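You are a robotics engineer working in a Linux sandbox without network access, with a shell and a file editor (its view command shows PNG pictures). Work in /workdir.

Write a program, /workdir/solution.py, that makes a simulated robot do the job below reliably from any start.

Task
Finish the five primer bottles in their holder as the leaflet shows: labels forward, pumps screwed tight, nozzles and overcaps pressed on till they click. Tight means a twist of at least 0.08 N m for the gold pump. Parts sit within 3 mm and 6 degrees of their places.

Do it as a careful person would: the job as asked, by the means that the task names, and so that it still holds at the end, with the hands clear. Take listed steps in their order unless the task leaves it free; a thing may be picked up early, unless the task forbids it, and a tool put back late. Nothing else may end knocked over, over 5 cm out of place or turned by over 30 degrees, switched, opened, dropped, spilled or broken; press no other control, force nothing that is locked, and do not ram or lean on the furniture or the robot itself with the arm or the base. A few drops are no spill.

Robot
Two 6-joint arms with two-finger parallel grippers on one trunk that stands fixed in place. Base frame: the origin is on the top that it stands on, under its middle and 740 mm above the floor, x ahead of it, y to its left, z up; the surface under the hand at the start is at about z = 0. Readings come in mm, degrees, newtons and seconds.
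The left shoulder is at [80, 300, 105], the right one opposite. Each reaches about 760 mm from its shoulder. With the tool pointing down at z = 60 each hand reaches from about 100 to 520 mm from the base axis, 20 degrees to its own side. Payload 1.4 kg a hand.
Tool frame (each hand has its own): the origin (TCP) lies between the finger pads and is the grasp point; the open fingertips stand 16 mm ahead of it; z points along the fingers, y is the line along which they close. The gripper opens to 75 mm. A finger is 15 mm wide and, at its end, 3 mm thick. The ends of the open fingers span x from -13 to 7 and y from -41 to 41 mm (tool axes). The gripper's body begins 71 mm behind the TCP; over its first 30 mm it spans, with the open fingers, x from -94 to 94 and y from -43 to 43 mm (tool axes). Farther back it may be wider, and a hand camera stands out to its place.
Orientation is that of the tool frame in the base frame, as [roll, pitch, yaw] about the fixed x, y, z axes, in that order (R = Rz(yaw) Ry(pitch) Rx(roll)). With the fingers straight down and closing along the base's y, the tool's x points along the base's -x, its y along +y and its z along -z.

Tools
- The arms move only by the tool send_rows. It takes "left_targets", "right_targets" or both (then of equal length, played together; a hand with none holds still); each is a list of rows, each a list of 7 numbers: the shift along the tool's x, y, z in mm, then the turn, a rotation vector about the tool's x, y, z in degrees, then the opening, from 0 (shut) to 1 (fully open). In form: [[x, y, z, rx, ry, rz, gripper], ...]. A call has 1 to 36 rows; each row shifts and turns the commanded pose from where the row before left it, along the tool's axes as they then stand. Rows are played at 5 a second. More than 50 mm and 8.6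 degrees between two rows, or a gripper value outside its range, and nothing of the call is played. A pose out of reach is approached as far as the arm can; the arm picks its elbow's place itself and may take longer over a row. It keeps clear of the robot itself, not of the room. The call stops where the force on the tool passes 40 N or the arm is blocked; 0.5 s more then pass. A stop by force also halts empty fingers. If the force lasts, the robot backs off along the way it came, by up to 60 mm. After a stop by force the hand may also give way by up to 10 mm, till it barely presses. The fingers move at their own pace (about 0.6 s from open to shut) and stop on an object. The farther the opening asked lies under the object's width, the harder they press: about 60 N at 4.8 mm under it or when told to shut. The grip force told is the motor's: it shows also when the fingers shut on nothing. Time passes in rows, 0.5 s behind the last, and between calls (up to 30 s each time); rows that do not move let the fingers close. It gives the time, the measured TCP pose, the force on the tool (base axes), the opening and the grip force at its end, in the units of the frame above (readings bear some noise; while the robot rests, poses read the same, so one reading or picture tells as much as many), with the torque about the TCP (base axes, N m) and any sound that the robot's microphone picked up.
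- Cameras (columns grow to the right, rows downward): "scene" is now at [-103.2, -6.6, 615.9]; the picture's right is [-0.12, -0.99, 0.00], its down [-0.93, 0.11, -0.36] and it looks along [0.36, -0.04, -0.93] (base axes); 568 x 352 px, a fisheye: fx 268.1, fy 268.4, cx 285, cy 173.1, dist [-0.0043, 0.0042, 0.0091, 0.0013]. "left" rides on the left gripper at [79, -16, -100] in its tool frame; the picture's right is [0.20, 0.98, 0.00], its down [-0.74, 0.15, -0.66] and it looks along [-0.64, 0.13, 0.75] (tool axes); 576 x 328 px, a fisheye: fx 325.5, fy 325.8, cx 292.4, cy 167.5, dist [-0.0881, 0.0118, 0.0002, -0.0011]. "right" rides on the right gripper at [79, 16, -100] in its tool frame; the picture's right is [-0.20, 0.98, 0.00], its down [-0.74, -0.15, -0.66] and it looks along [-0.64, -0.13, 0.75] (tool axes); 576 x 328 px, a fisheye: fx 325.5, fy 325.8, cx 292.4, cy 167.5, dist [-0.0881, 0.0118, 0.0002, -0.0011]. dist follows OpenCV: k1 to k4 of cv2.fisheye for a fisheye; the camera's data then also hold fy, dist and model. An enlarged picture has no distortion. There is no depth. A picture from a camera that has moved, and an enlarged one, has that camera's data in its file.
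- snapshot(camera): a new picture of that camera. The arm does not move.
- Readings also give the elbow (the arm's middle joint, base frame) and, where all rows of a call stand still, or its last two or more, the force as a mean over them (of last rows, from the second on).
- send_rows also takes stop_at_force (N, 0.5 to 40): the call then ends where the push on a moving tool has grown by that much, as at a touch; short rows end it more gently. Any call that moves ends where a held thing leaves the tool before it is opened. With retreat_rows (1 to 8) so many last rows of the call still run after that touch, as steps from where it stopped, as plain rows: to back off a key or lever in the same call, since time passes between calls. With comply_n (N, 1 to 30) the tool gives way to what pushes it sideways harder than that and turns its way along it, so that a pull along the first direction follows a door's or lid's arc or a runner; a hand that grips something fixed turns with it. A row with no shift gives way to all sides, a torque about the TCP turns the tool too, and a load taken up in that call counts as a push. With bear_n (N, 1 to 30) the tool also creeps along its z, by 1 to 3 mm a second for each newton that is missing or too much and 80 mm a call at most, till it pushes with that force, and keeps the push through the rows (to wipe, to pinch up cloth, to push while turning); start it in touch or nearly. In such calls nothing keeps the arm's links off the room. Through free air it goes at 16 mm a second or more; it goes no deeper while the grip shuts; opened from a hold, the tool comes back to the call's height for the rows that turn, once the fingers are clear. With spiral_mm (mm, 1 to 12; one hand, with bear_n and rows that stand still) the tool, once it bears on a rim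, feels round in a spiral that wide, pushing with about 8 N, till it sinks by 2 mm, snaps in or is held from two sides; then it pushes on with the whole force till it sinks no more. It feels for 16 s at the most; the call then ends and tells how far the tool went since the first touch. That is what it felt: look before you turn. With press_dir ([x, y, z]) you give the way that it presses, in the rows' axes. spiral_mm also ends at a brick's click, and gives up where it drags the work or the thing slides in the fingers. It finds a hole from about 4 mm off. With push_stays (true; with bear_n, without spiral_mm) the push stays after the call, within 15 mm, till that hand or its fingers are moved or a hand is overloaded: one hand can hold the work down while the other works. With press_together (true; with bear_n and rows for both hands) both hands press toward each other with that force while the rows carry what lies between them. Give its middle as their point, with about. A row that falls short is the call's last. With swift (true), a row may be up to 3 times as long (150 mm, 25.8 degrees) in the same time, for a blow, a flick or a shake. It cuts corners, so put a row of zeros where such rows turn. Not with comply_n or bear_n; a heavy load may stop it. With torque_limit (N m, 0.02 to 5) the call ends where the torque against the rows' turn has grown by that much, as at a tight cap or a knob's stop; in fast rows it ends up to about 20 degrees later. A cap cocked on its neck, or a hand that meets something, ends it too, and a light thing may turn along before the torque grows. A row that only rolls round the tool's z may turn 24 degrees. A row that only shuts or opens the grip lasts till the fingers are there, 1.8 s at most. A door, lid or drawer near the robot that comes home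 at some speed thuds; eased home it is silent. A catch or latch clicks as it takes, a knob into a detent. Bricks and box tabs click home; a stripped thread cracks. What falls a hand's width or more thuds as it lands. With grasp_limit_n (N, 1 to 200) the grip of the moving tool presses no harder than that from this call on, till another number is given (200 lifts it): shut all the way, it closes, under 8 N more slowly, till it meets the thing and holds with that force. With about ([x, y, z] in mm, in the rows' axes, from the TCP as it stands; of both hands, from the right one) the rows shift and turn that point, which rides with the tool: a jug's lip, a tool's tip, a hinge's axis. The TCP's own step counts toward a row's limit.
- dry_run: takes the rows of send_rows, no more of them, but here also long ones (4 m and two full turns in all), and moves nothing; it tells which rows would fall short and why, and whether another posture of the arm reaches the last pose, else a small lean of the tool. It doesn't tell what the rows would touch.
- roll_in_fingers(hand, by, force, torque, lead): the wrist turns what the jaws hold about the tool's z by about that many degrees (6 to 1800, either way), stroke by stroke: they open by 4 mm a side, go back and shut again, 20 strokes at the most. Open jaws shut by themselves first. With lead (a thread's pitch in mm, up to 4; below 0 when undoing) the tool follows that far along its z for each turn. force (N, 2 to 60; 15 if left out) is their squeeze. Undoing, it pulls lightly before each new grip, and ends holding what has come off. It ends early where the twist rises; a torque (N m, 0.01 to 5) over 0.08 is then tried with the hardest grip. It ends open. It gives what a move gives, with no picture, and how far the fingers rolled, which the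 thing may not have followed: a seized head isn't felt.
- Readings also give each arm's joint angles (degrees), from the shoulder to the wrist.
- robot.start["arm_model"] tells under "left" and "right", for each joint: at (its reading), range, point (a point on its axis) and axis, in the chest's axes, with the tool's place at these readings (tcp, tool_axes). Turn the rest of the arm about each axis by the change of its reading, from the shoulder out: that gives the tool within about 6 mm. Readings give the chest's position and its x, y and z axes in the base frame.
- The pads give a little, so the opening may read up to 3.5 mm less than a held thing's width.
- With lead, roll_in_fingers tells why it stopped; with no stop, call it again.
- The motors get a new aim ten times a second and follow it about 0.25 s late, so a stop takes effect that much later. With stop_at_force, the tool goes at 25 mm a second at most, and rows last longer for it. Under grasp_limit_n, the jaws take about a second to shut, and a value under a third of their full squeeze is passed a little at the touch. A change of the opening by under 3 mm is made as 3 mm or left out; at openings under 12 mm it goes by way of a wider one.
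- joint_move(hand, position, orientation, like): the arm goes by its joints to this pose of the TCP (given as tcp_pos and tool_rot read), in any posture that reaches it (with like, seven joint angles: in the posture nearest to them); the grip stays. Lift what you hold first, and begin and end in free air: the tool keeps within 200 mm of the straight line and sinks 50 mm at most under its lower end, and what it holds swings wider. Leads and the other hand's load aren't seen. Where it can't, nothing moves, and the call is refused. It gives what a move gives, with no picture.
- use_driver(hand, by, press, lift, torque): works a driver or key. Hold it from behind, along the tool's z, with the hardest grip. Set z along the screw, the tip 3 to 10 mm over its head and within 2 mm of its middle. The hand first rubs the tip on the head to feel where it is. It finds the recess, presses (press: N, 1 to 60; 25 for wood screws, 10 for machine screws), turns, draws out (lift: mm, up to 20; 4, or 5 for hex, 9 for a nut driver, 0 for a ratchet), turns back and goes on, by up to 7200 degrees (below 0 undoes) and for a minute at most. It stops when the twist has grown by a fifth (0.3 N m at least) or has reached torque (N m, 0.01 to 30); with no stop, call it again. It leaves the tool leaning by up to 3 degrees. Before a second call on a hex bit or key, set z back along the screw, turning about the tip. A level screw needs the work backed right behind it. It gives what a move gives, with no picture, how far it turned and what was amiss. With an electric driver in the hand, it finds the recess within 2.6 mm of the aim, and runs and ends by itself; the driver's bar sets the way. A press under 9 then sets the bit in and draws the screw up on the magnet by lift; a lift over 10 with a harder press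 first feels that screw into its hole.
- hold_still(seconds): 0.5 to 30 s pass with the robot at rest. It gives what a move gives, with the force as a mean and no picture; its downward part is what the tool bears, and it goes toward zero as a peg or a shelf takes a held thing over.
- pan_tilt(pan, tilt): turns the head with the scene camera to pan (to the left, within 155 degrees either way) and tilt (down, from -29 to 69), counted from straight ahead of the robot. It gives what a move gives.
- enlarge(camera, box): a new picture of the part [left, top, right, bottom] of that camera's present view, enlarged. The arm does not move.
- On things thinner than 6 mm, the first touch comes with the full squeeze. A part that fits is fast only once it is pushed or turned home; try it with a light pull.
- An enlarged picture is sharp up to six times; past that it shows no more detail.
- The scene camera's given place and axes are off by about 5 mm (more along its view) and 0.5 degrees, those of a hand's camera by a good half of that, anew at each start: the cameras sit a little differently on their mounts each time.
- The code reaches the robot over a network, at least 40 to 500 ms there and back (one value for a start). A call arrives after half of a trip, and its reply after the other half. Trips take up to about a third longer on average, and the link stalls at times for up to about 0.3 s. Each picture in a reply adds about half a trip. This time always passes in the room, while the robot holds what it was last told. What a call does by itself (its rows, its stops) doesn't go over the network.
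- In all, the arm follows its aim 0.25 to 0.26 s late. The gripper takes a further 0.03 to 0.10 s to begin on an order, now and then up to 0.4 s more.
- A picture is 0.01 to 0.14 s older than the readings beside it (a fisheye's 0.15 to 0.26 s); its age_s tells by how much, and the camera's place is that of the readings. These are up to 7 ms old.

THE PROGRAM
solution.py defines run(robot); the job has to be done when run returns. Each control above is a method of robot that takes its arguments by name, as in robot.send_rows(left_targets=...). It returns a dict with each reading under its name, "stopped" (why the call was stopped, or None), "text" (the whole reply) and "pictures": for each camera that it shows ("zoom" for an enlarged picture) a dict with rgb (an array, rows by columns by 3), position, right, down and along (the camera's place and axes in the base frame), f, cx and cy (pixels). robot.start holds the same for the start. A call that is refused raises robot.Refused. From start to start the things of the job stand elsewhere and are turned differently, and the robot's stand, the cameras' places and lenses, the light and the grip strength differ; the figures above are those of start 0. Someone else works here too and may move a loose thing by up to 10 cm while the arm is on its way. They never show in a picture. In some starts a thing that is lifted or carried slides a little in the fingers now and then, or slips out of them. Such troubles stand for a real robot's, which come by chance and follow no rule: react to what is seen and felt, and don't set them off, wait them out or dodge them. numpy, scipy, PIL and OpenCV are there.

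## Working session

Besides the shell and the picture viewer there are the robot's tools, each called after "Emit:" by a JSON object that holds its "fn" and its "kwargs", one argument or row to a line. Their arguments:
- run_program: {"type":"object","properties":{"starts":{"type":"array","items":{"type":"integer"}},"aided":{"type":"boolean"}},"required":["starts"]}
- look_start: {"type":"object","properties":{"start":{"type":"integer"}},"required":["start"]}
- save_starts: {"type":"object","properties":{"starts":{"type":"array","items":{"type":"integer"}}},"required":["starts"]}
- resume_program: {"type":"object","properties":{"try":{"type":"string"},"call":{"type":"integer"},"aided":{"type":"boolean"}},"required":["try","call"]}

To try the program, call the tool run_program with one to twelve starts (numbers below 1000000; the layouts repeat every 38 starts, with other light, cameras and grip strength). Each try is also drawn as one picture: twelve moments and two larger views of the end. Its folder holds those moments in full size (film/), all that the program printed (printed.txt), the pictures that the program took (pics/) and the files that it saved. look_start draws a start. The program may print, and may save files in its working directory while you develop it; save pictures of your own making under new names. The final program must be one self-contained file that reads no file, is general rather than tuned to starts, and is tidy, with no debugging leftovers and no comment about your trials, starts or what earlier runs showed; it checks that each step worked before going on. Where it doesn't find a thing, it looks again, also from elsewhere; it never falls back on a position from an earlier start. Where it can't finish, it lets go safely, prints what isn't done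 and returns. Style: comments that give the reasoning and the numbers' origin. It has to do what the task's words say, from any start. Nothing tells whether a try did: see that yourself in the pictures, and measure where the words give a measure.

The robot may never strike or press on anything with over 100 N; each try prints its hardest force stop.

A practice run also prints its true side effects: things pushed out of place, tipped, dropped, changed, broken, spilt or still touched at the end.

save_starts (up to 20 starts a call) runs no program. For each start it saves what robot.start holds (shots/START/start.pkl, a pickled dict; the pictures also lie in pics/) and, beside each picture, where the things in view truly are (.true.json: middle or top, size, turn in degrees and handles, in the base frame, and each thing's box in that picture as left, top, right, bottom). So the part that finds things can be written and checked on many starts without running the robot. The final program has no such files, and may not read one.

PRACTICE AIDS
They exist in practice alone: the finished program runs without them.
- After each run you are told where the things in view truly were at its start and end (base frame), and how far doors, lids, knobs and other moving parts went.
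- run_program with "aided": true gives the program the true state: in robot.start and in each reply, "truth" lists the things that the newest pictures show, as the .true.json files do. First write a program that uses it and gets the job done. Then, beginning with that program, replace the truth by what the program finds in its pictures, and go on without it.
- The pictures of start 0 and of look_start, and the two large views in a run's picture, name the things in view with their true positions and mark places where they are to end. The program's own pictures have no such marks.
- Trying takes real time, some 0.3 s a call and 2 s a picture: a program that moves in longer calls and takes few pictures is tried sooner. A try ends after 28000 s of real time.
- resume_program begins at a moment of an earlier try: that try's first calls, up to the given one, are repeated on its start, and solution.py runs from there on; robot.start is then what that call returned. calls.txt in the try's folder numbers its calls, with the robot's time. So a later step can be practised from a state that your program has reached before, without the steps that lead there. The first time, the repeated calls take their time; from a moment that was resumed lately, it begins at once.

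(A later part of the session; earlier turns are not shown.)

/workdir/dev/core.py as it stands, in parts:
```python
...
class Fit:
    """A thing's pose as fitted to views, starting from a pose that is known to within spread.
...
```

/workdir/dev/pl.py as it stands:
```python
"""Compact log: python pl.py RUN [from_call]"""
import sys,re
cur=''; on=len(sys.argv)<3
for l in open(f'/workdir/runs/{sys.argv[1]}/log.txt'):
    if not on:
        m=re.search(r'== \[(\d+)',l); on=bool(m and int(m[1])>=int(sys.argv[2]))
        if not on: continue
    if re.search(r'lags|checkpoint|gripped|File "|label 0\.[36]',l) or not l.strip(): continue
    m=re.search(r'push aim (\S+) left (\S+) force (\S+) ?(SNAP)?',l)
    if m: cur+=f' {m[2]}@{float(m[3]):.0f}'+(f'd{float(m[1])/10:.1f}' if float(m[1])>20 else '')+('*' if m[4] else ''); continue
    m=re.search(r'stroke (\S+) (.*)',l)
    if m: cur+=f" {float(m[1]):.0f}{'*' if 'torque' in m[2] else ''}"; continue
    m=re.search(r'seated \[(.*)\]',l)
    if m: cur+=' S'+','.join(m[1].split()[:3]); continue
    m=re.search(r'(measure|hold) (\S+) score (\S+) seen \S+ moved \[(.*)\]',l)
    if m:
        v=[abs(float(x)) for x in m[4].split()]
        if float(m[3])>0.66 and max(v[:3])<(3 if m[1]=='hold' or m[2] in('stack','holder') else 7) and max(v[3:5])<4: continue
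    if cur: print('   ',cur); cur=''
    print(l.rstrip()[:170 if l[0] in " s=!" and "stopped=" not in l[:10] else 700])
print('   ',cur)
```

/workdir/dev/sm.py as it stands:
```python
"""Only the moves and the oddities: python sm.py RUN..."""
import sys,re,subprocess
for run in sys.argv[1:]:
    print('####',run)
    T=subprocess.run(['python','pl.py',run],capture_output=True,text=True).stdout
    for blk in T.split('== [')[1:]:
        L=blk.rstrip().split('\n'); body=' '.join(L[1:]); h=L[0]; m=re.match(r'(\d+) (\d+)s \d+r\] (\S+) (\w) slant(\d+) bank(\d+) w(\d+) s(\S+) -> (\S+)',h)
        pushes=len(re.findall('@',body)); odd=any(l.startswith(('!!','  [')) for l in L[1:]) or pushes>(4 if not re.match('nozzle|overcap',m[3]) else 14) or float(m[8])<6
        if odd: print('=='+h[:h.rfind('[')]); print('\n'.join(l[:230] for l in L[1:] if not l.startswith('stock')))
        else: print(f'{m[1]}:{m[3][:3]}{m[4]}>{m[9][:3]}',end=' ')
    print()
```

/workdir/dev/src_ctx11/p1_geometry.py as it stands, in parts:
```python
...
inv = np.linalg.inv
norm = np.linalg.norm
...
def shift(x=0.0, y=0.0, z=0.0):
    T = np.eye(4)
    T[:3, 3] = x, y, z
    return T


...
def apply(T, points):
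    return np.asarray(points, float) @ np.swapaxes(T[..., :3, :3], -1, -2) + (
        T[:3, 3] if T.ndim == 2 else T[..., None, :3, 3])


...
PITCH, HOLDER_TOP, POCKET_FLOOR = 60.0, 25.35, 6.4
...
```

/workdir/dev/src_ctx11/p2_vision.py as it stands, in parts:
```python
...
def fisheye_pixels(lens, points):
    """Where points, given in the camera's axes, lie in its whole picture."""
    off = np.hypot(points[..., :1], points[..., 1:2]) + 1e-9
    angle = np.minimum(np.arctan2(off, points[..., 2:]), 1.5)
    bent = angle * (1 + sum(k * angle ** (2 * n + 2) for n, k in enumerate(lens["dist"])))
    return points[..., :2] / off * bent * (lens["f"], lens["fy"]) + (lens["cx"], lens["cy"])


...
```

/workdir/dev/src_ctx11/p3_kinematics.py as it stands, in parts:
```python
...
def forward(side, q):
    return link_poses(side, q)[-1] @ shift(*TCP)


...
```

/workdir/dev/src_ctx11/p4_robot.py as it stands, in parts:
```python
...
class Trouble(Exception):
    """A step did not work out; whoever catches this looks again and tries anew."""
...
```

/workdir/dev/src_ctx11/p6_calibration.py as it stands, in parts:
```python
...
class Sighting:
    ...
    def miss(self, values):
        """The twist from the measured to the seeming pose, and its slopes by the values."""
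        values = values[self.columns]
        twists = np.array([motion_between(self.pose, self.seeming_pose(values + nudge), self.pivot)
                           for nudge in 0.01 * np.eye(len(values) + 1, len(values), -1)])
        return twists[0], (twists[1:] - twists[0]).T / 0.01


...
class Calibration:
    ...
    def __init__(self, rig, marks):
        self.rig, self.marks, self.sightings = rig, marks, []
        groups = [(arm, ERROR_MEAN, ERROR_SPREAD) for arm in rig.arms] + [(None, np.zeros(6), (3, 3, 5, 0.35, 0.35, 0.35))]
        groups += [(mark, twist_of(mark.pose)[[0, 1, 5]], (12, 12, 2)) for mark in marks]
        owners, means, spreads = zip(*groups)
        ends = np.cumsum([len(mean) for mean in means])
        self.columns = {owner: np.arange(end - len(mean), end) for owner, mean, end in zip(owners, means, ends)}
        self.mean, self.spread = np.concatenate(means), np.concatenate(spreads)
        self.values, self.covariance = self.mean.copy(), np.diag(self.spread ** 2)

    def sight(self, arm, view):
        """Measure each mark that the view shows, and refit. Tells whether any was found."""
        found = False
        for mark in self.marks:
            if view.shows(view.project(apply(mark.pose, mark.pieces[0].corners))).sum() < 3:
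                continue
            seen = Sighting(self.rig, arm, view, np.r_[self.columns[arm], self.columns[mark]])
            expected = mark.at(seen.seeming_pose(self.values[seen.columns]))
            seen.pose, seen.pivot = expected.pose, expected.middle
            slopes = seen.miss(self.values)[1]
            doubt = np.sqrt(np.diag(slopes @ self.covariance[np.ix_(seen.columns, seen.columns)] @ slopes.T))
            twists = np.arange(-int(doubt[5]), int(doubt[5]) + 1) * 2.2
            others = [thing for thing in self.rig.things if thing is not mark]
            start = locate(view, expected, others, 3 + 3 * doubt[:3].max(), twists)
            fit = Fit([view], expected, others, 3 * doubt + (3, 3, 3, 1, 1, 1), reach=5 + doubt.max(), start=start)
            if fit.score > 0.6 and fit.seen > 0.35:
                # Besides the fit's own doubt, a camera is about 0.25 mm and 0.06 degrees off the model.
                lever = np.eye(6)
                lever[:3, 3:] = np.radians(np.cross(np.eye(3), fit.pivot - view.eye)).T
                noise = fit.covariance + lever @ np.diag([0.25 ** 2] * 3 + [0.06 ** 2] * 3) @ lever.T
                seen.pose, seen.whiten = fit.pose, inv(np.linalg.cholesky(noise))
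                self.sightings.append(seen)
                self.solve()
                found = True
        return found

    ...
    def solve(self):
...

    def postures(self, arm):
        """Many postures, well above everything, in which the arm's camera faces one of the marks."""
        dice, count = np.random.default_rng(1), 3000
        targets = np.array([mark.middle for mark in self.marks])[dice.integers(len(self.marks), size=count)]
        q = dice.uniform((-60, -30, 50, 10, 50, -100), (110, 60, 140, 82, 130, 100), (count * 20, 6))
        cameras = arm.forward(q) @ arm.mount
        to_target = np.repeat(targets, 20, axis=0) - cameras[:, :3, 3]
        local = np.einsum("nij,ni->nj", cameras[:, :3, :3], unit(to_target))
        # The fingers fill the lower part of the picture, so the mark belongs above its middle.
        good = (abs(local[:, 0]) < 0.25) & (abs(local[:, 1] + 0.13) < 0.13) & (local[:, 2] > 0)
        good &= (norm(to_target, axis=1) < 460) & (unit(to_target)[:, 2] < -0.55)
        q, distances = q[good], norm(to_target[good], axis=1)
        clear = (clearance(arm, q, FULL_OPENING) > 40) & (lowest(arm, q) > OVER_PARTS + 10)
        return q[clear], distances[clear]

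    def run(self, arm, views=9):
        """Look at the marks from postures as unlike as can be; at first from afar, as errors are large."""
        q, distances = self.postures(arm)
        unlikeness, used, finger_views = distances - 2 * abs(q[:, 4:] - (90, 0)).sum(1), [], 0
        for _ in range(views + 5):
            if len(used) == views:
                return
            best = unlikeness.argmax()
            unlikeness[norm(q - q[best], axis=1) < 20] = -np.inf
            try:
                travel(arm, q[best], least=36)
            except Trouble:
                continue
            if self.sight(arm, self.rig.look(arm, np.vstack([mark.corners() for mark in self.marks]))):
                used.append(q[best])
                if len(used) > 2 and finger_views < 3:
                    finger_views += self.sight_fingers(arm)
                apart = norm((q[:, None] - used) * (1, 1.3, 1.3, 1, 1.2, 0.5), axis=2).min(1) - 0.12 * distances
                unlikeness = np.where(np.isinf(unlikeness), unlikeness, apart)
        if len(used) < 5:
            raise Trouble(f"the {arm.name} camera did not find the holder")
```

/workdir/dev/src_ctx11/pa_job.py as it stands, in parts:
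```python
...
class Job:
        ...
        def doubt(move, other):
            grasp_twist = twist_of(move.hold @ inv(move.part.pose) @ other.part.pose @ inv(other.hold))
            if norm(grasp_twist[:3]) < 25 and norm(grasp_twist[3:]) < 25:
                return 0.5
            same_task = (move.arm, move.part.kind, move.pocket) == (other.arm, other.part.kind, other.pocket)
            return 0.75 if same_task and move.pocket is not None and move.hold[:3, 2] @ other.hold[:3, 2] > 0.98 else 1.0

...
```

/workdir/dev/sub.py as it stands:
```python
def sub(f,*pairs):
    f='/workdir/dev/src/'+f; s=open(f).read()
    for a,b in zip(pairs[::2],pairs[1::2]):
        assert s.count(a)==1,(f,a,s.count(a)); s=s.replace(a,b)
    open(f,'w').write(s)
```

```bash
cd /workdir/dev; cat > e.py <<'E'
from sub import sub
sub('p6_calibration.py',
'''            fit = Fit([view], expected, others, 3 * doubt + (3, 3, 3, 1, 1, 1), reach=5 + doubt.max(), start=start)
            if fit.score > 0.6 and fit.seen > 0.35:
''','''            # The pockets repeat, so a holder that is partly out of view also matches one pocket off.
            steps = (0, -1, 1) if mark.kind == "holder" and doubt[:2].max() > 8 else (0,)
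            fits = [Fit([view], expected, others, 3 * doubt + (3, 3, 3, 1, 1, 1), reach=5 + doubt.max(),
                        start=start @ shift(y=k * PITCH)) for k in steps]
            fit = max(fits, key=lambda each: each.seen * (each.score - 0.7))
            if fit.score > 0.6 and fit.seen > 0.35:
''',
'''    def postures(self, arm):
        """Many postures, well above everything, in which the arm's camera faces one of the marks."""
        dice, count = np.random.default_rng(1), 3000
''','''    def is_sound(self, arm):
        """Whether the arm's sightings agree with each other, and its errors are of a likely size.

        Both sums of squares are in standard deviations; sound fits have at most 6 and 20, one
        that rests on a false match has ten times that.
        """
        misses = [norm(seen.whiten @ seen.miss(self.values)[0]) ** 2 for seen in self.sightings if seen.arm is arm]
        errors = ((self.values - self.mean) / self.spread)[self.columns[arm]]
        fingers = any(isinstance(seen, FingerSighting) and seen.arm is arm for seen in self.sightings)
        return fingers and len(misses) >= 8 and np.median(misses) < 15 and errors @ errors < 60

    def postures(self, arm):
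        """Many postures, well above everything, in which the arm's camera faces one of the marks."""
        dice, count = self.dice, 3000
''',
'''        self.rig, self.marks, self.sightings = rig, marks, []
''','''        self.rig, self.marks, self.sightings, self.dice = rig, marks, [], np.random.default_rng(1)
''',
'''    def run(self, arm, views=9):
        """Look at the marks from postures as unlike as can be; at first from afar, as errors are large."""
        q, distances = self.postures(arm)
        unlikeness, used, finger_views = distances - 2 * abs(q[:, 4:] - (90, 0)).sum(1), [], 0
''','''    def look_round(self, arm, views=9):
        """Look at the marks from postures as unlike as can be; at first from afar, as errors are large."""
        q, distances = self.postures(arm)
        corners = apply(inv(arm.forward(q) @ arm.mount), self.marks[0].corners())
        pixels = fisheye_pixels(self.rig.lenses[arm.name], corners)
        cut_off = np.maximum(abs(pixels - (288, 130)) - (230, 90), 0).max((1, 2))  # by the picture's edge or the hand
        unlikeness, used, finger_views = distances - 2 * cut_off - abs(q[:, 4:] - (90, 0)).sum(1), [], 0
''',
'''        if len(used) < 5:
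            raise Trouble(f"the {arm.name} camera did not find the holder")
''','''
    def run(self, arm):
        for _ in range(4):
            self.look_round(arm)
            if self.is_sound(arm):
                return
            self.sightings = [seen for seen in self.sightings if seen.arm is not arm]
            self.solve()
        raise Trouble(f"the {arm.name} camera's views of the holder do not agree")
''')
E
python e.py; python build.py; cat src/p1_geometry.py | head -110; cat src/p5_motion.py
```

```text
# ======================================================================================
# Rigid motions
# ======================================================================================

inv = np.linalg.inv
norm = np.linalg.norm
UP = np.array([0.0, 0.0, 1.0])


def shift(x=0.0, y=0.0, z=0.0):
    T = np.eye(4)
    T[:3, 3] = x, y, z
    return T


def turn(axis, degrees):
    """Rotation about 'x', 'y' or 'z'; an array of angles gives a stack of poses."""
    a = np.radians(degrees)
    i, j = {"x": (1, 2), "y": (2, 0), "z": (0, 1)}[axis]
    T = np.tile(np.eye(4), np.shape(a) + (1, 1))
    T[..., i, i] = T[..., j, j] = np.cos(a)
    T[..., j, i] = np.sin(a)
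    T[..., i, j] = -np.sin(a)
    return T


def apply(T, points):
    return np.asarray(points, float) @ np.swapaxes(T[..., :3, :3], -1, -2) + (
        T[:3, 3] if T.ndim == 2 else T[..., None, :3, 3])


def step(twist):
    """The pose given by a shift and a rotation vector."""
    T = shift(*twist[:3])
    T[:3, :3] = Rotation.from_rotvec(twist[3:], degrees=True).as_matrix()
    return T


def twist_of(T):
    return np.r_[T[:3, 3], Rotation.from_matrix(T[:3, :3]).as_rotvec(degrees=True)]


def moved(T, twist, pivot):
    """T turned about the point pivot and then shifted, both along the base's axes."""
    return shift(*pivot) @ step(twist) @ shift(*-np.asarray(pivot)) @ T


def motion_between(A, B, pivot):
    """The twist with which moved(A, twist, pivot) is B."""
    return twist_of(shift(*-np.asarray(pivot)) @ B @ inv(A) @ shift(*pivot))


def unit(v):
    return v / norm(v, axis=-1, keepdims=True)


def heading(v):
    return np.degrees(np.arctan2(v[1], v[0]))


def angle_between(a, b):
    return np.degrees(np.arccos(np.clip(unit(a) @ unit(b), -1, 1)))


def around(point, radius):
    return point + radius * np.vstack([np.eye(3), -np.eye(3)])


def raised(T, height):
    return shift(z=height) @ T


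def aligned(T, direction, pivot):
    """T turned the shortest way about pivot till its z axis has that direction."""
    axis = np.cross(T[:3, 2], direction)
    axis *= angle_between(T[:3, 2], direction) / max(norm(axis), 1e-9)
    return moved(T, np.r_[0, 0, 0, axis], pivot)


# ======================================================================================
# Shapes: every thing is a few convex pieces, used both to find it and to keep clear of it
# ======================================================================================

class Piece:
    """A convex solid, or (solid=False) a flat mark on one, of one colour."""

    def __init__(self, corners, colour, solid=True, round_=False, traced=True):
        self.corners = np.array(corners, float)
        self.colour, self.solid, self.round, self.traced = colour, solid, round_, traced
        low, high = self.corners.min(0), self.corners.max(0)
        self.middle, self.half = (low + high) / 2, (high - low) / 2
        self.radius = norm(self.corners - self.middle, axis=1).max()
        if solid:
            coarse = self.corners[::2] if round_ else self.corners
            self.planes = np.unique(ConvexHull(coarse).equations.round(5), axis=0)

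    def raised(self, height):
        return Piece(self.corners + height * UP, self.colour, self.solid, self.round, self.traced)

    def distance(self, points):
        """Signed distance of points from the piece."""
        d = abs(points - self.middle)
        if self.round:
            d = np.stack([np.hypot(d[..., 0], d[..., 1]) - self.half[0], d[..., 2] - self.half[2]], -1)
        elif len(self.planes) <= 12:
            return (points @ self.planes[:, :3].T + self.planes[:, 3]).max(-1)
        else:
            d = d - self.half
        return norm(np.maximum(d, 0), axis=-1) + np.minimum(d.max(-1), 0)


# ======================================================================================
# Keeping clear, and getting about
# ======================================================================================

PARKED = np.array([-10, -45, 95, 45, 90, 0.0])  # drawn back and up, out of the head camera's view
OVER_PARTS = 110.0                              # well over a loose bottle (76), wherever it may have been put
FAR = 45.0                                      # gaps wider than this are all the same


def gaps(centres, radii, things):
    """For each set of balls, its least distance from things (FAR at most)."""
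    least = np.full(centres.shape[:-1], FAR)
    radii = np.broadcast_to(radii, least.shape)
    low, high = centres.reshape(-1, 3).min(0), centres.reshape(-1, 3).max(0)
    for thing in things:
        reach = thing.radius + FAR
        if norm(thing.middle - np.clip(thing.middle, low, high)) < reach + radii.max():
            near = ((centres - thing.middle) ** 2).sum(-1) < (reach + radii) ** 2
            if near.any():
                least[near] = np.minimum(least[near], thing.distance(centres[near]) - radii[near])
    return least.min(-1)


def carried_points(arm):
    return apply(arm.hold, arm.held.skin) if arm.held else np.zeros((0, 3))


def clearances(arm, q, opening, carried=(), without=(), other_q=None):
    """How far the arm and the points that it carries stay from things, robot and bench at each of the joint angles q."""
    frames, balls = arm.frames(q), hand_balls(arm.side, opening)
    tool = frames[-1] @ shift(*TCP)
    hand = apply(tool, balls[:, :3])
    links = [apply(frames[k], each[:, :3]) for k, each in LINK_BALLS.items()]
    centres = np.concatenate([hand, *links, apply(tool, np.reshape(carried, (-1, 3)))], -2)
    radii = np.concatenate([balls[:, 3], *(each[:, 3] for each in LINK_BALLS.values()), np.zeros(len(carried))])
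    things = arm.rig.besides(arm.held, *without)
    robot = [part for other in arm.rig.arms if other is not arm for part in other.body(q=other_q)]
    robot += [thing for thing in things if thing.kind == "pole"]
    to_robot = [gaps(centres, radii, robot)]
    to_robot += [(LINK_PIECES[k][0].distance(apply(inv(frames[k]), hand)) - balls[:, 3]).min(-1) for k in (0, 1)]
    # The robot's pieces are generous, and near them the controller has the last word: it may
    # refuse from 30 mm on, and may allow 15 mm of seeming overlap.
    to_robot = np.interp(np.min(to_robot, axis=0), (-40, -16, -4, 30, FAR), (-24, 0, 2, 11, FAR))
    # The bench's height is known far better than any thing's place, so the fingertips need less of a gap.
    to_bench = ((hand[..., 2] - balls[:, 3]) * np.where(balls[:, 2] > -15, 5.0, 1.3)).min(-1)
    return np.array([gaps(centres, radii, [thing for thing in things if thing not in robot]), to_robot, to_bench])


def clearance(arm, q, opening, carried=(), without=()):
    """The least of these, once the other arm has drawn back."""
    return clearances(arm, q, opening, carried, without, PARKED).min(0)


def lowest(arm, q, carried=()):
    """The height of the lowest point of the hand and of what it carries."""
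    balls = np.vstack([hand_balls(arm.side, arm.opening), *(np.r_[point, 0] for point in carried)])
    return (apply(arm.forward(q), balls[:, :3])[..., 2] - balls[:, 3]).min(-1)


def reachable(arm, T):
    """Joint angles for T, with the hand tipped outward as far as its wrist needs for that."""
    out = heading(T[:3, 3] - arm_base(arm.side))
    tips = turn("z", out) @ turn("y", -np.arange(0, 90, 1.0)) @ turn("z", -out)
    q = arm.inverse(shift(*T[:3, 3]) @ tips @ shift(*-T[:3, 3]) @ T)
    possible = arm.room(q + (0, 0, 0, 3, 0, 0)) > 1  # the controller keeps the wrist some degrees from its end
    if not possible.any():
        raise Trouble(f"the {arm.name} arm does not reach there")
    return q[possible.argmax()]


def way_out(arm, q, direction, margin):
    """Postures from q in that direction, till the hand is clear of everything or would draw nearer to something."""
    path, carried = [q], carried_points(arm)
    with contextlib.suppress(Trouble):
        for distance in range(15, 166, 15):
            path.append(reachable(arm, shift(*distance * direction) @ arm.forward(q)))
    path = np.array(path)
    gap = np.minimum(clearances(arm, path, arm.opening, carried)[:2], [[margin], [6]])
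    enough = (gap[0] == margin) & (lowest(arm, path, carried) > OVER_PARTS)
    enough[:-1] |= (gap[:, 1:] < np.maximum.accumulate(gap, 1)[:, :-1] - 2.5).any(0)
    enough[-1] = True
    return list(path[:enough.argmax() + 1])


def is_clear(arm, corners, margin):
    """Whether the way through these joint angles keeps that margin from things, and stays over all loose parts."""
    if len(corners) > 2 and arm.room(np.array(corners[1:-1])).min() < 3:
        return False
    path = np.vstack([np.linspace(a, b, int(abs(b - a).max() / 2.5) + 2) for a, b in zip(corners, corners[1:])])
    run = np.r_[0, np.cumsum(norm(np.diff(arm.forward(path)[:, :3, 3], axis=0), axis=1))]

    def keeps(gap, wanted, slope):
        # Next to its ends the way may be as tight as these are, and has to open up from there.
        ends = np.minimum(gap[0] + slope * run, gap[-1] + slope * (run[-1] - run))
        return (gap >= np.minimum(wanted, ends - 2.5)).all()

    if not keeps(lowest(arm, path, carried_points(arm)), OVER_PARTS - 10, 0.5):
        return False
    to_things, to_robot, _ = clearances(arm, path, arm.opening, carried_points(arm))
    return keeps(to_things, margin, margin / 160) and keeps(to_robot, 8, 0.03)


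def routes(arm, goal, least):
    """Clear ways in joint space, as lists of corners: out, across (over raised postures if need be) and in.

    Those come first that go straight up and down, and of these the ones with most room.
    """
    def tucked(q, share):
        return q + share * (np.r_[q[0], -15, 75, 70, 90, q[5]] - q)

    def directions(q):
        """Up, back along the fingers, and up and away from the arm's foot."""
        T = arm.forward(q)
        return UP, -T[:3, 2], unit(UP + 0.7 * unit((T[:3, 3] - arm_base(arm.side)) * (1, 1, 0)))

    def crossings(a, b):
        yield []
        for share in (0.15, 0.35, 0.65, 1.0):
            yield [tucked((a + b) / 2, share)]
            yield [tucked(a, share), tucked(b, share)]
        for _ in range(12):
            yield [tucked(q, dice.uniform(0.1, 1)) + dice.normal(0, (15, 10, 10, 10, 15, 15)) for q in (a, b)]

    dice = np.random.default_rng(0)
    for k, margin in itertools.product(range(3), (margin for margin in (36, 22, 12) if margin >= least)):
        out, back = (way_out(arm, q, directions(q)[k], margin) for q in (arm.q, goal))
        for across in crossings(out[-1], back[-1]):
            if is_clear(arm, [out[-1], *across, back[-1]], margin):
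                yield [*out[1:], *across, *back[::-1]]
                break


def follow(arm, corners):
    """Go through these true joint angles and come to rest. At speed the arm strays by over 15 mm, so it slows near things."""
    def pace(aims):
        gap = clearances(arm, aims + arm.bias(aims[0]), arm.opening, carried_points(arm))[0]
        return np.interp(gap, (15, FAR), (0.3, 1))

    aims = arm.aims_along([q - arm.bias(q) for q in corners], pace)
    if arm.rig.play({arm: aims + aims[-1:]})["stopped"]:
        raise Trouble(f"the {arm.name} arm was stopped on its way")
    arm.lead = inverse(arm.side, arm.aim) - arm.read_q


def objections(arm, corners):
    """Whether the controller has something against going through these joint angles, and whether against the last."""
    aims = arm.aims_along([q - arm.bias(q) for q in corners])
    aims = [arm.aim] + aims[::-(len(aims) // 36 + 1)][::-1]
    rows = [[*map(float, twist_of(inv(a) @ b)), arm.opening / FULL_OPENING] for a, b in zip(aims, aims[1:])]
    text = arm.rig.call("dry_run", **{arm.name + "_targets": rows})["text"]
    return "fall short" in text, "no clear posture" in text


def find_aim(arm):
    """Rows count from the commanded pose, which is not told; a joint move of no length fixes it."""
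    if not arm.aim_known:
        angles = Rotation.from_matrix(arm.read[:3, :3]).as_euler("xyz", degrees=True)
        arm.aim = arm.read
        with contextlib.suppress(Trouble):
            reply = arm.rig.call("joint_move", hand=arm.name, position=arm.read[:3, 3].tolist(),
                                 orientation=angles.tolist())
            arm.aim_known = not reply["stopped"]


def travel(arm, goal, onward=(), least=12):
    """Go to these joint angles through free air, provided that the tool can go on through the poses onward."""
    find_aim(arm)
    for way in routes(arm, goal, least):
        refused, hopeless = objections(arm, way + [arm.inverse(T) for T in onward])
        if not refused:
            return follow(arm, way)
        if hopeless:
            break
    raise NoWay(f"there is no clear way for the {arm.name} arm")


def aims_for(arm, poses):
    """Aims for these poses of the tool, with the lead over the readings that the joints last needed.

    So those that have no need to move stay where friction holds them.
    """
    path = arm.inverse(np.array(poses))
    if arm.room(path).min() < -1:
        raise Trouble(f"the {arm.name} arm cannot go straight there")
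    aims = [forward(arm.side, q - arm.bias(q) + arm.lead) for q in path]
    return line(arm.aim, aims[0], 30.0) + aims[1:]


def line(start, end, stride):
    """Poses from start to end, no more than stride mm and 5 degrees apart."""
    twist = motion_between(start, end, start[:3, 3])
    count = int(max(norm(twist[:3]) / stride, norm(twist[3:]) / 5)) + 1
    return [moved(start, twist * k / count, start[:3, 3]) for k in range(1, count + 1)]


def go_through(arm, poses):
    aims = aims_for(arm, poses)
    if arm.rig.play({arm: aims + aims[-1:]})["stopped"]:
        raise Trouble(f"the {arm.name} hand was stopped")


def steer(arm, T, tolerance, point=(0, 0, 8), stride=14.0):
    """Bring the tool straight to T, till that point of it is within tolerance; height counts half.

    The joints trail their aim by some millimetres, so this is corrected after each stride.
    Friction makes a correction land about 0.5 mm off at random, so the last may take a few.
    """
    find_aim(arm)
    lag = (arm.aim - arm.read)[:3, 3]
    for goal in line(arm.pose, T, stride) + [None] * 5:
        arm.lead = inverse(arm.side, arm.aim) - arm.read_q
        miss = motion_between(arm.pose, T, apply(arm.pose, point))
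        if norm(miss[:3] * (1, 1, 0.5)) < tolerance and norm(miss[3:]) < 0.8:
            break
        if goal is None:  # a full correction tends to overshoot
            goal = moved(arm.pose, 0.85 * miss, apply(arm.pose, point))
        go_through(arm, line(arm.pose, goal, 8.0))
        trace("lag", norm((arm.aim - arm.read)[:3, 3] - lag))
        if norm((arm.aim - arm.read)[:3, 3] - lag) > 13:  # the arm gives about 1 mm to a newton
            raise Blocked(f"the {arm.name} hand has met something")
    arm.lead = inverse(arm.side, arm.aim) - arm.read_q


def relax(arm):
    """Take back whatever the arm presses with."""
    find_aim(arm)
    aims = arm.aims_along([arm.read_q + arm.lead])
    arm.rig.play({arm: aims + aims[-1:]})


def rise(arm, height):
    """Go straight up; the hand tips outward if its wrist needs that."""
    find_aim(arm)
    heights = np.linspace(0, height, int(height / 10) + 2)[1:]
    go_through(arm, [arm.forward(reachable(arm, raised(arm.pose, each))) for each in heights])


def set_opening(arm, opening, **options):
    arm.opening = opening
    return arm.rig.play({arm: [arm.aim] * 2}, **options)


def park(arm):
    if not arm.parked:
        travel(arm, PARKED)


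def take_turn(arm):
    """Only one arm works at a time; the other draws back."""
    for other in arm.rig.arms:
        if other is not arm:
            park(other)
```

```bash
cd /workdir/dev; cat build.py; cat src/p0_head.py; grep -n "trace(\|DEV\|HOOK" src/* | cut -c1-170; cat ../solution.py
```

```text
import glob,sys
src=''.join(open(f).read() for f in sorted(glob.glob('/workdir/dev/src/p*.py'))).rstrip()+'\n'
open('/workdir/dev/core.py','w').write(src)
if 'final' in sys.argv: open('/workdir/solution.py','w').write(src)
"""Finish five primer bottles in their holder: bottles, pumps, nozzles, overcaps.

Lengths are in mm, angles in degrees, forces in N. Poses are 4 x 4 matrices in the base frame.
"""
import collections
import contextlib
import functools
import itertools

import cv2
import numpy as np
from scipy.optimize import least_squares
from scipy.spatial import ConvexHull
from scipy.spatial.transform import Rotation



def trace(*what):  # DEV
    if HOOK: HOOK[0](*what)  # DEV
HOOK = []  # DEV
src/p0_head.py:18:def trace(*what):  # DEV
src/p0_head.py:19:    if HOOK: HOOK[0](*what)  # DEV
src/p0_head.py:20:HOOK = []  # DEV
src/p5_motion.py:220:        trace("lag", norm((arm.aim - arm.read)[:3, 3] - lag))
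src/p7_survey.py:239:            trace("match", part)
src/p9_handling.py:17:    trace("measure", view, thing, fit, others)
src/p9_handling.py:76:    trace("hold", view, part, fit, others)
src/p9_handling.py:130:    trace("gripped", arm)
src/p9_handling.py:257:        trace("seated", off)
src/p9_handling.py:281:            trace("push", some[-1], self.height(), reply[arm.name + "_ft_force"][2], 0)
src/p9_handling.py:311:                trace("push", norm((self.part.pose - self.error @ self.seat)[:2, 3]) * 10, self.height(), force, arm.rig.snaps - snaps)
src/p9_handling.py:408:            trace("stroke", self.turned(), stopped)
src/pa_job.py:91:        trace("stock", self)
src/pa_job.py:249:                trace("label", label_evidence(view, seen, others))
src/pa_job.py:268:        trace("step", self)
src/pa_job.py:279:        trace("move", self, move, move.pocket)
src/pa_job.py:314:                trace("trouble", self, trouble)
import sys; sys.path.insert(0,'/workdir/dev')
from runner import *
def run(robot): go(robot)
```

Emit:
{"fn": "run_program", "kwargs": {
  "starts": [17,2,4,8]
}}

```text
start 17: the program ran to its end; ended at 2559 s after 1701 calls; force stops 0; side effects: none; picture: runs/046_start17/film.png
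truly, at the start (base frame, mm): green primer bottle middle [333.0, 646.0, 38.0], turned -136.0 degrees; yellow primer bottle middle [372.0, 341.0, 38.0], turned -54.0 degrees; orange primer bottle middle [188.0, 469.0, 38.0], turned 70.0 degrees; pink primer bottle middle [312.0, 574.0, 38.0], turned -37.0 degrees; purple primer bottle middle [390.0, 415.0, 38.0], turned 90.0 degrees; gold pump middle [390.0, -3.0, 12.0], turned 62.0 degrees; round overcap middle [409.0, -137.0, 15.0], turned 94.0 degrees; gold pump middle [483.0, -64.0, 13.0], turned 177.0 degrees; round overcap middle [30.0, 94.0, 15.0], turned -89.0 degrees; gold pump middle [207.0, 145.0, 12.0], turned 90.0 degrees; white nozzle middle [374.0, 269.0, 7.0], turned -161.0 degrees; round overcap middle [442.0, 226.0, 15.0], turned 41.0 degrees; gold pump middle [209.0, 90.0, 12.0], turned 168.0 degrees; white nozzle middle [435.0, 275.0, 7.0], turned -156.0 degrees; round overcap middle [193.0, -50.0, 15.0], turned 19.0 degrees; gold pump middle [481.0, -117.0, 12.0], turned 23.0 degrees
truly, at the end (base frame, mm): green primer bottle middle [301.0, 420.0, 44.0], turned -90.0 degrees; yellow primer bottle middle [301.0, 360.0, 44.0], turned -89.0 degrees; orange primer bottle middle [301.0, 300.0, 44.0], turned -88.0 degrees; pink primer bottle middle [301.0, 239.0, 44.0], turned 90.0 degrees; purple primer bottle middle [302.0, 180.0, 44.0], turned -90.0 degrees; gold pump middle [302.0, 180.0, 60.0], turned -149.0 degrees; white nozzle middle [302.0, 180.0, 103.0], turned -124.0 degrees; round overcap middle [409.0, -137.0, 15.0], turned 94.0 degrees; gold pump middle [301.0, 300.0, 60.0], turned 171.0 degrees; round overcap middle [30.0, 94.0, 15.0], turned -89.0 degrees; gold pump middle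 [301.0, 420.0, 60.0], turned 163.0 degrees; white nozzle middle [301.0, 239.0, 103.0], turned 80.0 degrees; round overcap middle [442.0, 226.0, 15.0], turned 41.0 degrees; gold pump middle [301.0, 360.0, 60.0], turned -140.0 degrees; white nozzle middle [301.0, 300.0, 103.0], turned -177.0 degrees; round overcap middle [193.0, -50.0, 15.0], turned 19.0 degrees
Looking again, as the left arm was stopped on its way.
Looking again, as the right hand has met something.
Looking again, as the fingers did not get hold of the nozzle.
Looking again, as no nozzle can be taken.
Looking again, as no nozzle can be taken.
Looking again, as no nozzle can be taken.
Looking again, as no nozzle can be taken.
Looking again, as no nozzle can be taken.
Looking again, as no nozzle can be taken.
Looking again, as no nozzle can be taken.
Looking again, as no nozzle can be taken.
Looking again, as no nozzle can be taken.
Looking again, as no nozzle can be taken.
Looking again, as no nozzle can be taken.
Looking again, as no nozzle can be taken.
Looking again, as no nozzle can be taken.
Not done: the green bottle has no overcap; the yellow bottle has no nozzle; the orange bottle has no overcap; the pink bottle has no overcap; the purple bottle has no overcap.

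start 2: the program ran to its end; ended at 2579 s after 1535 calls; force stops 0; side effects: none; picture: runs/046_start2/film.png
truly, at the start (base frame, mm): green primer bottle middle [221.0, 301.0, 38.0], turned -141.0 degrees; yellow primer bottle middle [354.0, 171.0, 38.0], turned -74.0 degrees; orange primer bottle middle [169.0, 143.0, 38.0], turned -46.0 degrees; pink primer bottle middle [380.0, 93.0, 38.0], turned 50.0 degrees; purple primer bottle middle [168.0, 54.0, 38.0], turned 17.0 degrees; gold pump middle [171.0, -92.0, 12.0], turned 144.0 degrees; white nozzle middle [358.0, -38.0, 7.0], turned 173.0 degrees; round overcap middle [134.0, -428.0, 15.0], turned 128.0 degrees; gold pump middle [273.0, -452.0, 12.0], turned -38.0 degrees; white nozzle middle [473.0, -63.0, 7.0], turned -166.0 degrees; round overcap middle [514.0, -345.0, 15.0], turned 165.0 degrees; gold pump middle [160.0, -288.0, 12.0], turned 125.0 degrees; white nozzle middle [421.0, -144.0, 7.0], turned 167.0 degrees; round overcap middle [416.0, -188.0, 15.0], turned 153.0 degrees; gold pump middle [298.0, -218.0, 21.0], turned -153.0 degrees; round overcap middle [504.0, -217.0, 15.0], turned 91.0 degrees
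truly, at the end (base frame, mm): green primer bottle middle [301.0, 70.0, 44.0], turned 89.0 degrees; yellow primer bottle middle [301.0, 10.0, 44.0], turned -88.0 degrees; orange primer bottle middle [301.0, -50.0, 44.0], turned 90.0 degrees; pink primer bottle middle [301.0, -109.0, 44.0], turned 90.0 degrees; purple primer bottle middle [301.0, -170.0, 44.0], turned 89.0 degrees; gold pump middle [301.0, 70.0, 60.0], turned -179.0 degrees; white nozzle middle [358.0, -38.0, 7.0], turned 173.0 degrees; round overcap middle [134.0, -428.0, 15.0], turned 128.0 degrees; gold pump middle [301.0, -170.0, 60.0], turned -178.0 degrees; white nozzle middle [473.0, -63.0, 7.0], turned -166.0 degrees; round overcap middle [514.0, -345.0, 15.0], turned 165.0 degrees; gold pump middle [160.0, -288.0, 12.0], turned 125.0 degrees; white nozzle middle [421.0, -144.0, 7.0], turned 167.0 degrees; round overcap middle [416.0, -188.0, 15.0], turned 153.0 degrees; gold pump middle [301.0, -50.0, 60.0], turned 179.0 degrees; white nozzle middle [206.0, -166.0, 7.0], turned -8.0 degrees
Looking again, as no pump can be taken.
Looking again, as no pump can be taken.
Looking again, as no pump can be taken.
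Looking again, as no pump can be taken.
Looking again, as no pump can be taken.
Looking again, as no pump can be taken.
Looking again, as no pump can be taken.
Looking again, as no pump can be taken.
Looking again, as no pump can be taken.
Looking again, as no pump can be taken.
Looking again, as no pump can be taken.
Looking again, as no pump can be taken.
Looking again, as no pump can be taken.
Not done: the green bottle has no nozzle; the yellow bottle has no nozzle; the orange bottle has no nozzle; the pink bottle has no pump; the purple bottle has no nozzle.

start 4: the program ran to its end; ended at 1701 s after 1210 calls; force stops 0; side effects: none; picture: runs/046_start4/film.png
truly, at the start (base frame, mm): green primer bottle middle [325.0, 449.0, 38.0], turned -85.0 degrees; yellow primer bottle middle [284.0, 508.0, 38.0], turned 161.0 degrees; orange primer bottle middle [465.0, 311.0, 38.0], turned 64.0 degrees; pink primer bottle middle [28.0, 477.0, 38.0], turned 12.0 degrees; purple primer bottle middle [362.0, 528.0, 38.0], turned 25.0 degrees; gold pump middle [406.0, 291.0, 12.0], turned -38.0 degrees; white nozzle middle [210.0, 376.0, 7.0], turned -67.0 degrees; round overcap middle [347.0, 30.0, 15.0], turned 135.0 degrees; gold pump middle [306.0, -209.0, 12.0], turned 177.0 degrees; white nozzle middle [474.0, 384.0, 7.0], turned -128.0 degrees; round overcap middle [468.0, 156.0, 15.0], turned 46.0 degrees; gold pump middle [137.0, 12.0, 12.0], turned -176.0 degrees; white nozzle middle [115.0, 105.0, 7.0], turned 10.0 degrees; round overcap middle [410.0, 134.0, 15.0], turned 33.0 degrees; gold pump middle [265.0, 41.0, 12.0], turned -154.0 degrees; white nozzle middle [476.0, 54.0, 7.0], turned -26.0 degrees
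truly, at the end (base frame, mm): green primer bottle middle [301.0, 320.0, 44.0], turned -90.0 degrees; yellow primer bottle middle [301.0, 260.0, 44.0], turned 91.0 degrees; orange primer bottle middle [301.0, 200.0, 44.0], turned -91.0 degrees; pink primer bottle middle [301.0, 140.0, 44.0], turned -90.0 degrees; purple primer bottle middle [302.0, 81.0, 44.0], turned -90.0 degrees; gold pump middle [301.0, 320.0, 60.0], turned -121.0 degrees; white nozzle middle [301.0, 260.0, 103.0], turned -56.0 degrees; round overcap middle [301.0, 200.0, 101.0], turned 117.0 degrees; gold pump middle [302.0, 81.0, 60.0], turned 159.0 degrees; white nozzle middle [301.0, 320.0, 103.0], turned -100.0 degrees; round overcap middle [301.0, 320.0, 101.0], turned 26.0 degrees; gold pump middle [301.0, 140.0, 60.0], turned -166.0 degrees; round overcap middle [301.0, 260.0, 101.0], turned 114.0 degrees; white nozzle middle [302.0, 81.0, 103.0], turned -25.0 degrees; round overcap middle [301.0, 140.0, 101.0], turned -87.0 degrees; gold pump middle [301.0, 200.0, 60.0], turned -164.0 degrees
Looking again, as the pump is not where it should be.
All five bottles are finished.

start 8: the program ran to its end; ended at 1662 s after 1191 calls; force stops 0; side effects: none; picture: runs/046_start8/film.png
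truly, at the start (base frame, mm): green primer bottle middle [71.0, 151.0, 38.0], turned 23.0 degrees; yellow primer bottle middle [372.0, 282.0, 38.0], turned -65.0 degrees; orange primer bottle middle [273.0, 428.0, 38.0], turned 16.0 degrees; pink primer bottle middle [478.0, 380.0, 38.0], turned 30.0 degrees; purple primer bottle middle [481.0, 271.0, 38.0], turned -155.0 degrees; gold pump middle [529.0, -347.0, 12.0], turned 166.0 degrees; white nozzle middle [396.0, 219.0, 7.0], turned 134.0 degrees; round overcap middle [298.0, -260.0, 15.0], turned 94.0 degrees; gold pump middle [414.0, 105.0, 12.0], turned -136.0 degrees; round overcap middle [362.0, -377.0, 15.0], turned 5.0 degrees; gold pump middle [552.0, -298.0, 12.0], turned 17.0 degrees; white nozzle middle [354.0, 110.0, 7.0], turned -94.0 degrees; round overcap middle [548.0, -196.0, 15.0], turned 168.0 degrees; gold pump middle [349.0, -28.0, 13.0], turned 124.0 degrees; white nozzle middle [422.0, -58.0, 7.0], turned -164.0 degrees; round overcap middle [476.0, -229.0, 15.0], turned 175.0 degrees
truly, at the end (base frame, mm): green primer bottle middle [301.0, 170.0, 44.0], turned 90.0 degrees; yellow primer bottle middle [302.0, 111.0, 44.0], turned -90.0 degrees; orange primer bottle middle [302.0, 50.0, 44.0], turned -90.0 degrees; pink primer bottle middle [302.0, -11.0, 44.0], turned -90.0 degrees; purple primer bottle middle [301.0, -70.0, 44.0], turned 90.0 degrees; gold pump middle [302.0, -11.0, 60.0], turned -154.0 degrees; white nozzle middle [302.0, 111.0, 103.0], turned 131.0 degrees; round overcap middle [302.0, 50.0, 101.0], turned 64.0 degrees; gold pump middle [302.0, 50.0, 60.0], turned -176.0 degrees; round overcap middle [301.0, -70.0, 101.0], turned 43.0 degrees; white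 nozzle middle [301.0, 50.0, 103.0], turned 103.0 degrees; round overcap middle [301.0, 170.0, 101.0], turned 163.0 degrees; gold pump middle [301.0, -70.0, 60.0], turned 180.0 degrees; white nozzle middle [301.0, -70.0, 103.0], turned -168.0 degrees; round overcap middle [302.0, 111.0, 101.0], turned 178.0 degrees; gold pump middle [302.0, 111.0, 60.0], turned -150.0 degrees
All five bottles are finished.
```

```bash
cd /workdir/dev; python sm.py 046_start17 | cut -c1-420 | head -70
```

```text
#### 046_start17
109:grel>0 138:yell>1 160:oral>2 187:pinl>3 ==213 288s 294r] purple(390,418,38|0) l slant8 bank0 w34 s11.7 -> 4 
  [225] hold purple score 0.89 seen 0.52 moved [ 0.7  0.   4.7  0.1 -3.1  0.1]
     16.4@0 6.3@1 -0.6@5 S0.,0.3,0.
  [244] label 0.5658083
  [247] label 0.5182121
  [250] label 0.5009953
  [253] label 0.5396764
258:puml>0 ==327 471s 468r] pump(211,90,12|90) l slant14 bank12 w4 s7.8 -> pump(270,-90,12|90) 
  [341] ~~ send_rows stopped=stopped in row 6 (left hand): the held thing left the tool; the commanded pose is now the measured one stopped in row 6 (left hand): the held
!! [341 486s 482r] the left arm was stopped on its way | stopped=stopped in row 6 (left hand): the held thing left the tool; the commanded pose is now the measured one st
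380:puml>pum ==402 581s 582r] pump(270,-30,12|90) r slant22 bank0 w25 s11.3 -> 2 
!! [426 609s 612r] the right hand has met something | stopped=None
463:puml>pum 484:puml>4 552:puml>pum 573:puml>1 637:puml>pum 662:pumr>3 735:puml>2 811:nozl>0 839:nozl>2 ==866 1367s 1302r] nozzle(374,269,7|0) l slant8 bank0 w16 s11.3 -> 3 
!! [873 1375s 1308r] the fingers did not get hold of the nozzle | stopped=None
==930 1466s 1404r] nozzle(392,353,7|0) l slant22 bank0 w16 s11.3 -> 3 
     5.7@5 4.8@9 3.7@11
  [961] measure stack score 0.66 seen 0.42 moved [ 1.5 -1.5  3.9  0.1 -0.2 -0.1]
     2.3@2 1.5@5 1.1@5 0.3@9 -0.5@10d2.3 -1.5@10d2.6 -4.8@9d2.6* S-0.1,0.3,-0.6
==979 1525s 1476r] nozzle(177,255,7|0) l slant7 bank0 w16 s4.8 -> 4 
     5.0@2 3.3@5 2.7@7 2.3@9 0.5@8 -0.3@14 -3.9@13* S0.1,-0.,-0.1
!! [1016 1566s 1524r] no nozzle can be taken | stopped=None 1.64 times; it has an f, cx and cy of its own
  [1024] measure nozzle score 0.06 seen 0.59 moved [  0.1  -1.4 -12.7  -3.1  -0.7   0.6]
  [1027] measure nozzle score 0.11 seen 1.00 moved [ 0.4 -0.  -5.  -0.1 -0.4 -0. ]
  [1030] measure nozzle score 0.16 seen 0.83 moved [ 5.   1.4 -4.7  1.4 -1.6 -0.3]
!! [1054 1620s 1583r] no nozzle can be taken | stopped=None 1.87 times; it has an f, cx and cy of its own
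  [1062] measure nozzle score 0.04 seen 0.93 moved [ 0.  -0.   3.1  0.   0.  -0. ]
  [1065] measure nozzle score 0.15 seen 0.62 moved [ 0.3  0.1 -5.5  0.1 -0.2  0. ]
  [1068] measure nozzle score 0.13 seen 1.00 moved [ 0.1  0.7 -5.3  1.2 -0.1  0.1]
!! [1092 1672s 1638r] no nozzle can be taken | stopped=None 1.88 times; it has an f, cx and cy of its own
  [1100] measure nozzle score 0.06 seen 0.75 moved [  0.2  -1.3 -12.8  -2.9  -0.9   0.7]
  [1103] measure nozzle score 0.15 seen 0.62 moved [ 0.3  0.  -5.3  0.  -0.1  0. ]
  [1106] measure nozzle score 0.12 seen 0.60 moved [ 0.2  0.2 -5.3  0.1 -0.  -0. ]
!! [1130 1724s 1695r] no nozzle can be taken | stopped=None 1.91 times; it has an f, cx and cy of its own
  [1138] measure nozzle score 0.05 seen 0.75 moved [  0.2  -1.  -13.1  -2.2  -0.8   0.5]
  [1141] measure nozzle score 0.15 seen 0.62 moved [ 0.3 -0.  -5.4 -0.  -0.1  0. ]
  [1144] measure nozzle score 0.17 seen 0.83 moved [ 4.9  1.4 -4.   1.3 -1.7 -0.3]
!! [1263 1927s 1893r] no nozzle can be taken | stopped=None 1.89 times; it has an f, cx and cy of its own
  [1271] measure nozzle score 0.06 seen 0.75 moved [  0.1  -1.2 -12.9  -2.6  -0.8   0.3]
  [1274] measure nozzle score 0.14 seen 0.90 moved [ 0.5 -0.2 -5.1 -0.4 -0.7  0. ]
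  [1277] measure nozzle score 0.14 seen 0.96 moved [ 0.1  0.7 -5.4  1.1  0.   0.1]
!! [1301 1978s 1945r] no nozzle can be taken | stopped=None 1.89 times; it has an f, cx and cy of its own
  [1309] measure nozzle score 0.06 seen 0.76 moved [  0.3  -1.1 -13.   -2.7  -0.9   0.5]
  [1312] measure nozzle score 0.12 seen 1.00 moved [ 0.4 -0.2 -3.8  0.1 -0.6 -0. ]
  [1315] measure nozzle score 0.19 seen 0.83 moved [ 4.9  1.6 -6.4  1.7 -2.9 -0. ]
!! [1441 2210s 2174r] no nozzle can be taken | stopped=None 1.86 times; it has an f, cx and cy of its own
  [1449] measure nozzle score 0.06 seen 0.72 moved [  0.1  -1.3 -12.4  -2.8  -0.6   0.4]
  [1452] measure nozzle score 0.14 seen 1.00 moved [ 0.6 -0.3 -4.1 -0.5 -0.9 -0. ]
  [1455] measure nozzle score 0.18 seen 0.83 moved [ 4.9  1.5 -4.7  1.4 -2.  -0.2]
!! [1482 2268s 2237r] no nozzle can be taken | stopped=None 1.89 times; it has an f, cx and cy of its own
  [1490] measure nozzle score 0.05 seen 0.77 moved [  0.2  -0.9 -13.3  -1.7  -0.7   0.4]
  [1493] measure nozzle score 0.12 seen 1.00 moved [ 0.5 -0.3 -4.4 -0.2 -0.5 -0. ]
  [1496] measure nozzle score 0.14 seen 0.60 moved [ 0.2  0.2 -5.3  0.1 -0.  -0. ]
!! [1520 2321s 2300r] no nozzle can be taken | stopped=None 1.90 times; it has an f, cx and cy of its own
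  [1528] measure nozzle score 0.04 seen 0.93 moved [ 0.1 -0.1  3.1 -0.   0.   0.2]
  [1531] measure nozzle score 0.14 seen 1.00 moved [ 0.4 -0.5 -3.2 -0.8 -0.6 -0.1]
  [1534] measure nozzle score 0.16 seen 0.91 moved [-0.   0.6 -4.9  1.3  0.2  0. ]
!! [1558 2375s 2357r] no nozzle can be taken | stopped=None 1.90 times; it has an f, cx and cy of its own
  [1566] measure nozzle score 0.03 seen 0.93 moved [ 0.   0.1  3.3 -0.   0.  -0.1]
  [1569] measure nozzle score 0.12 seen 1.00 moved [ 0.4 -0.5 -2.9 -0.6 -0.5 -0.1]
  [1572] measure nozzle score 0.14 seen 0.62 moved [-0.1  0.2 -5.1  0.1  0.   0. ]
!! [1599 2437s 2419r] no nozzle can be taken | stopped=None 1.89 times; it has an f, cx and cy of its own
  [1607] measure nozzle score 0.03 seen 0.93 moved [ 0.   0.1  2.8 -0.  -0.  -0. ]
  [1610] measure nozzle score 0.12 seen 1.00 moved [ 0.6 -0.3 -3.9 -0.6 -0.8  0. ]
  [1613] measure nozzle score 0.13 seen 1.00 moved [-0.2  0.6 -4.6  1.2  0.4  0. ]
!! [1640 2490s 2471r] no nozzle can be taken | stopped=None 1.89 times; it has an f, cx and cy of its own
  [1648] measure nozzle score 0.04 seen 0.93 moved [ 0.1 -0.1  3.3  0.   0.   0. ]
  [1651] measure nozzle score 0.13 seen 1.00 moved [ 0.4 -0.4 -3.3 -0.6 -0.6 -0.2]
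  [1654] measure nozzle score 0.14 seen 1.00 moved [-0.3  0.6 -4.6  1.2  0.5  0. ]
!! [1681 2543s 2522r] no nozzle can be taken | stopped=None 1.88 times; it has an f, cx and cy of its own
```

```bash
cd /workdir/dev; python sm.py 046_start2 | cut -c1-420 | head -36
```

```text
#### 046_start2
141:grel>0 166:yell>1 194:oral>2 222:pinl>3 255:purr>4 305:pumr>4 369:pumr>pum 394:pumr>0 470:pumr>pum 497:puml>1 575:pumr>pum ==597 962s 894r] pump(149,-0,12|90) l slant30 bank0 w25 s11.4 -> 2 
     7.6@1 -0.8@2 190 189 190 157* 2*
!! [670 1098s 999r] no pump can be taken | stopped=None
  [678] measure pump score 0.04 seen 0.47 moved [ 0.  -0.1  0.8  0.1 -0.2 -0. ]
  [681] measure pump score 0.07 seen 0.47 moved [ 0.1 -0.   0.7  0.2  0.1  0. ]
  [684] measure pump score 0.04 seen 0.47 moved [-0.1 -0.   0.9  0.1 -0.1  0. ]
!! [708 1157s 1061r] no pump can be taken | stopped=None 1.88 times; it has an f, cx and cy of its own
  [716] measure pump score 0.05 seen 0.47 moved [ 0.2 -0.2  5.1  0.3 -0.2 -0. ]
  [719] measure pump score 0.07 seen 0.47 moved [ 0.2 -0.   0.1 -0.2  0.1 -0. ]
  [722] measure pump score 0.03 seen 0.47 moved [ 0.   0.1  1.1 -0.   0.2  0. ]
!! [797 1319s 1205r] no pump can be taken | stopped=None 1.87 times; it has an f, cx and cy of its own
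  [805] measure pump score 0.04 seen 0.46 moved [ 0.  -0.   0.9  0.  -0.1 -0. ]
  [808] measure pump score 0.07 seen 0.47 moved [ 0.1  0.   0.7  0.   0.1 -0. ]
  [811] measure pump score 0.04 seen 0.47 moved [-0.1 -0.1  1.   0.2 -0.3 -0. ]
!! [886 1471s 1348r] no pump can be taken | stopped=None 1.88 times; it has an f, cx and cy of its own
  [894] measure pump score 0.05 seen 0.46 moved [ 0.  -0.   1.  -0.  -0.1 -0. ]
  [897] measure pump score 0.07 seen 0.47 moved [ 0.1  0.   0.6  0.2  0.3 -0. ]
  [900] measure pump score 0.04 seen 0.47 moved [-0.3 -0.1  5.   0.3 -0.4 -0. ]
!! [975 1620s 1494r] no pump can be taken | stopped=None 1.91 times; it has an f, cx and cy of its own
  [983] measure pump score 0.05 seen 0.47 moved [ 0.2 -0.1  5.5  0.1 -0.  -0. ]
  [986] measure pump score 0.08 seen 0.47 moved [0.2 0.  1.2 0.1 0.1 0. ]
  [989] measure pump score 0.04 seen 0.46 moved [ 0.1  0.2  2.6 -0.1  0.   0.1]
!! [1054 1761s 1627r] no pump can be taken | stopped=None 1.91 times; it has an f, cx and cy of its own
  [1062] measure pump score 0.04 seen 0.47 moved [ 0.  -0.1  0.6  0.1 -0.1  0. ]
  [1065] measure pump score 0.06 seen 0.47 moved [ 0.2 -0.   0.2  0.   0.3  0. ]
  [1068] measure pump score 0.04 seen 0.47 moved [ 0.1  0.1 -0.5 -0.   0.1  0. ]
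!! [1137 1917s 1787r] no pump can be taken | stopped=None 1.90 times; it has an f, cx and cy of its own
  [1145] measure pump score 0.05 seen 0.46 moved [ 0.  -0.1  0.4  0.1 -0.   0. ]
  [1148] measure pump score 0.06 seen 0.47 moved [ 0.1  0.   0.6 -0.   0.1  0. ]
  [1151] measure pump score 0.04 seen 0.47 moved [-0.1  0.   1.6  0.2  0.2  0. ]
!! [1181 1988s 1866r] no pump can be taken | stopped=None 1.91 times; it has an f, cx and cy of its own
  [1189] measure pump score 0.04 seen 0.47 moved [ 0.2  0.2  5.2 -0.4 -0.1 -0.1]
  [1192] measure pump score 0.07 seen 0.47 moved [ 0.2 -0.   0.5  0.1  0.2 -0. ]
  [1195] measure pump score 0.04 seen 0.47 moved [-0.4 -0.2  4.8  0.7 -0.4  0. ]
!! [1264 2133s 2002r] no pump can be taken | stopped=None 1.90 times; it has an f, cx and cy of its own
```

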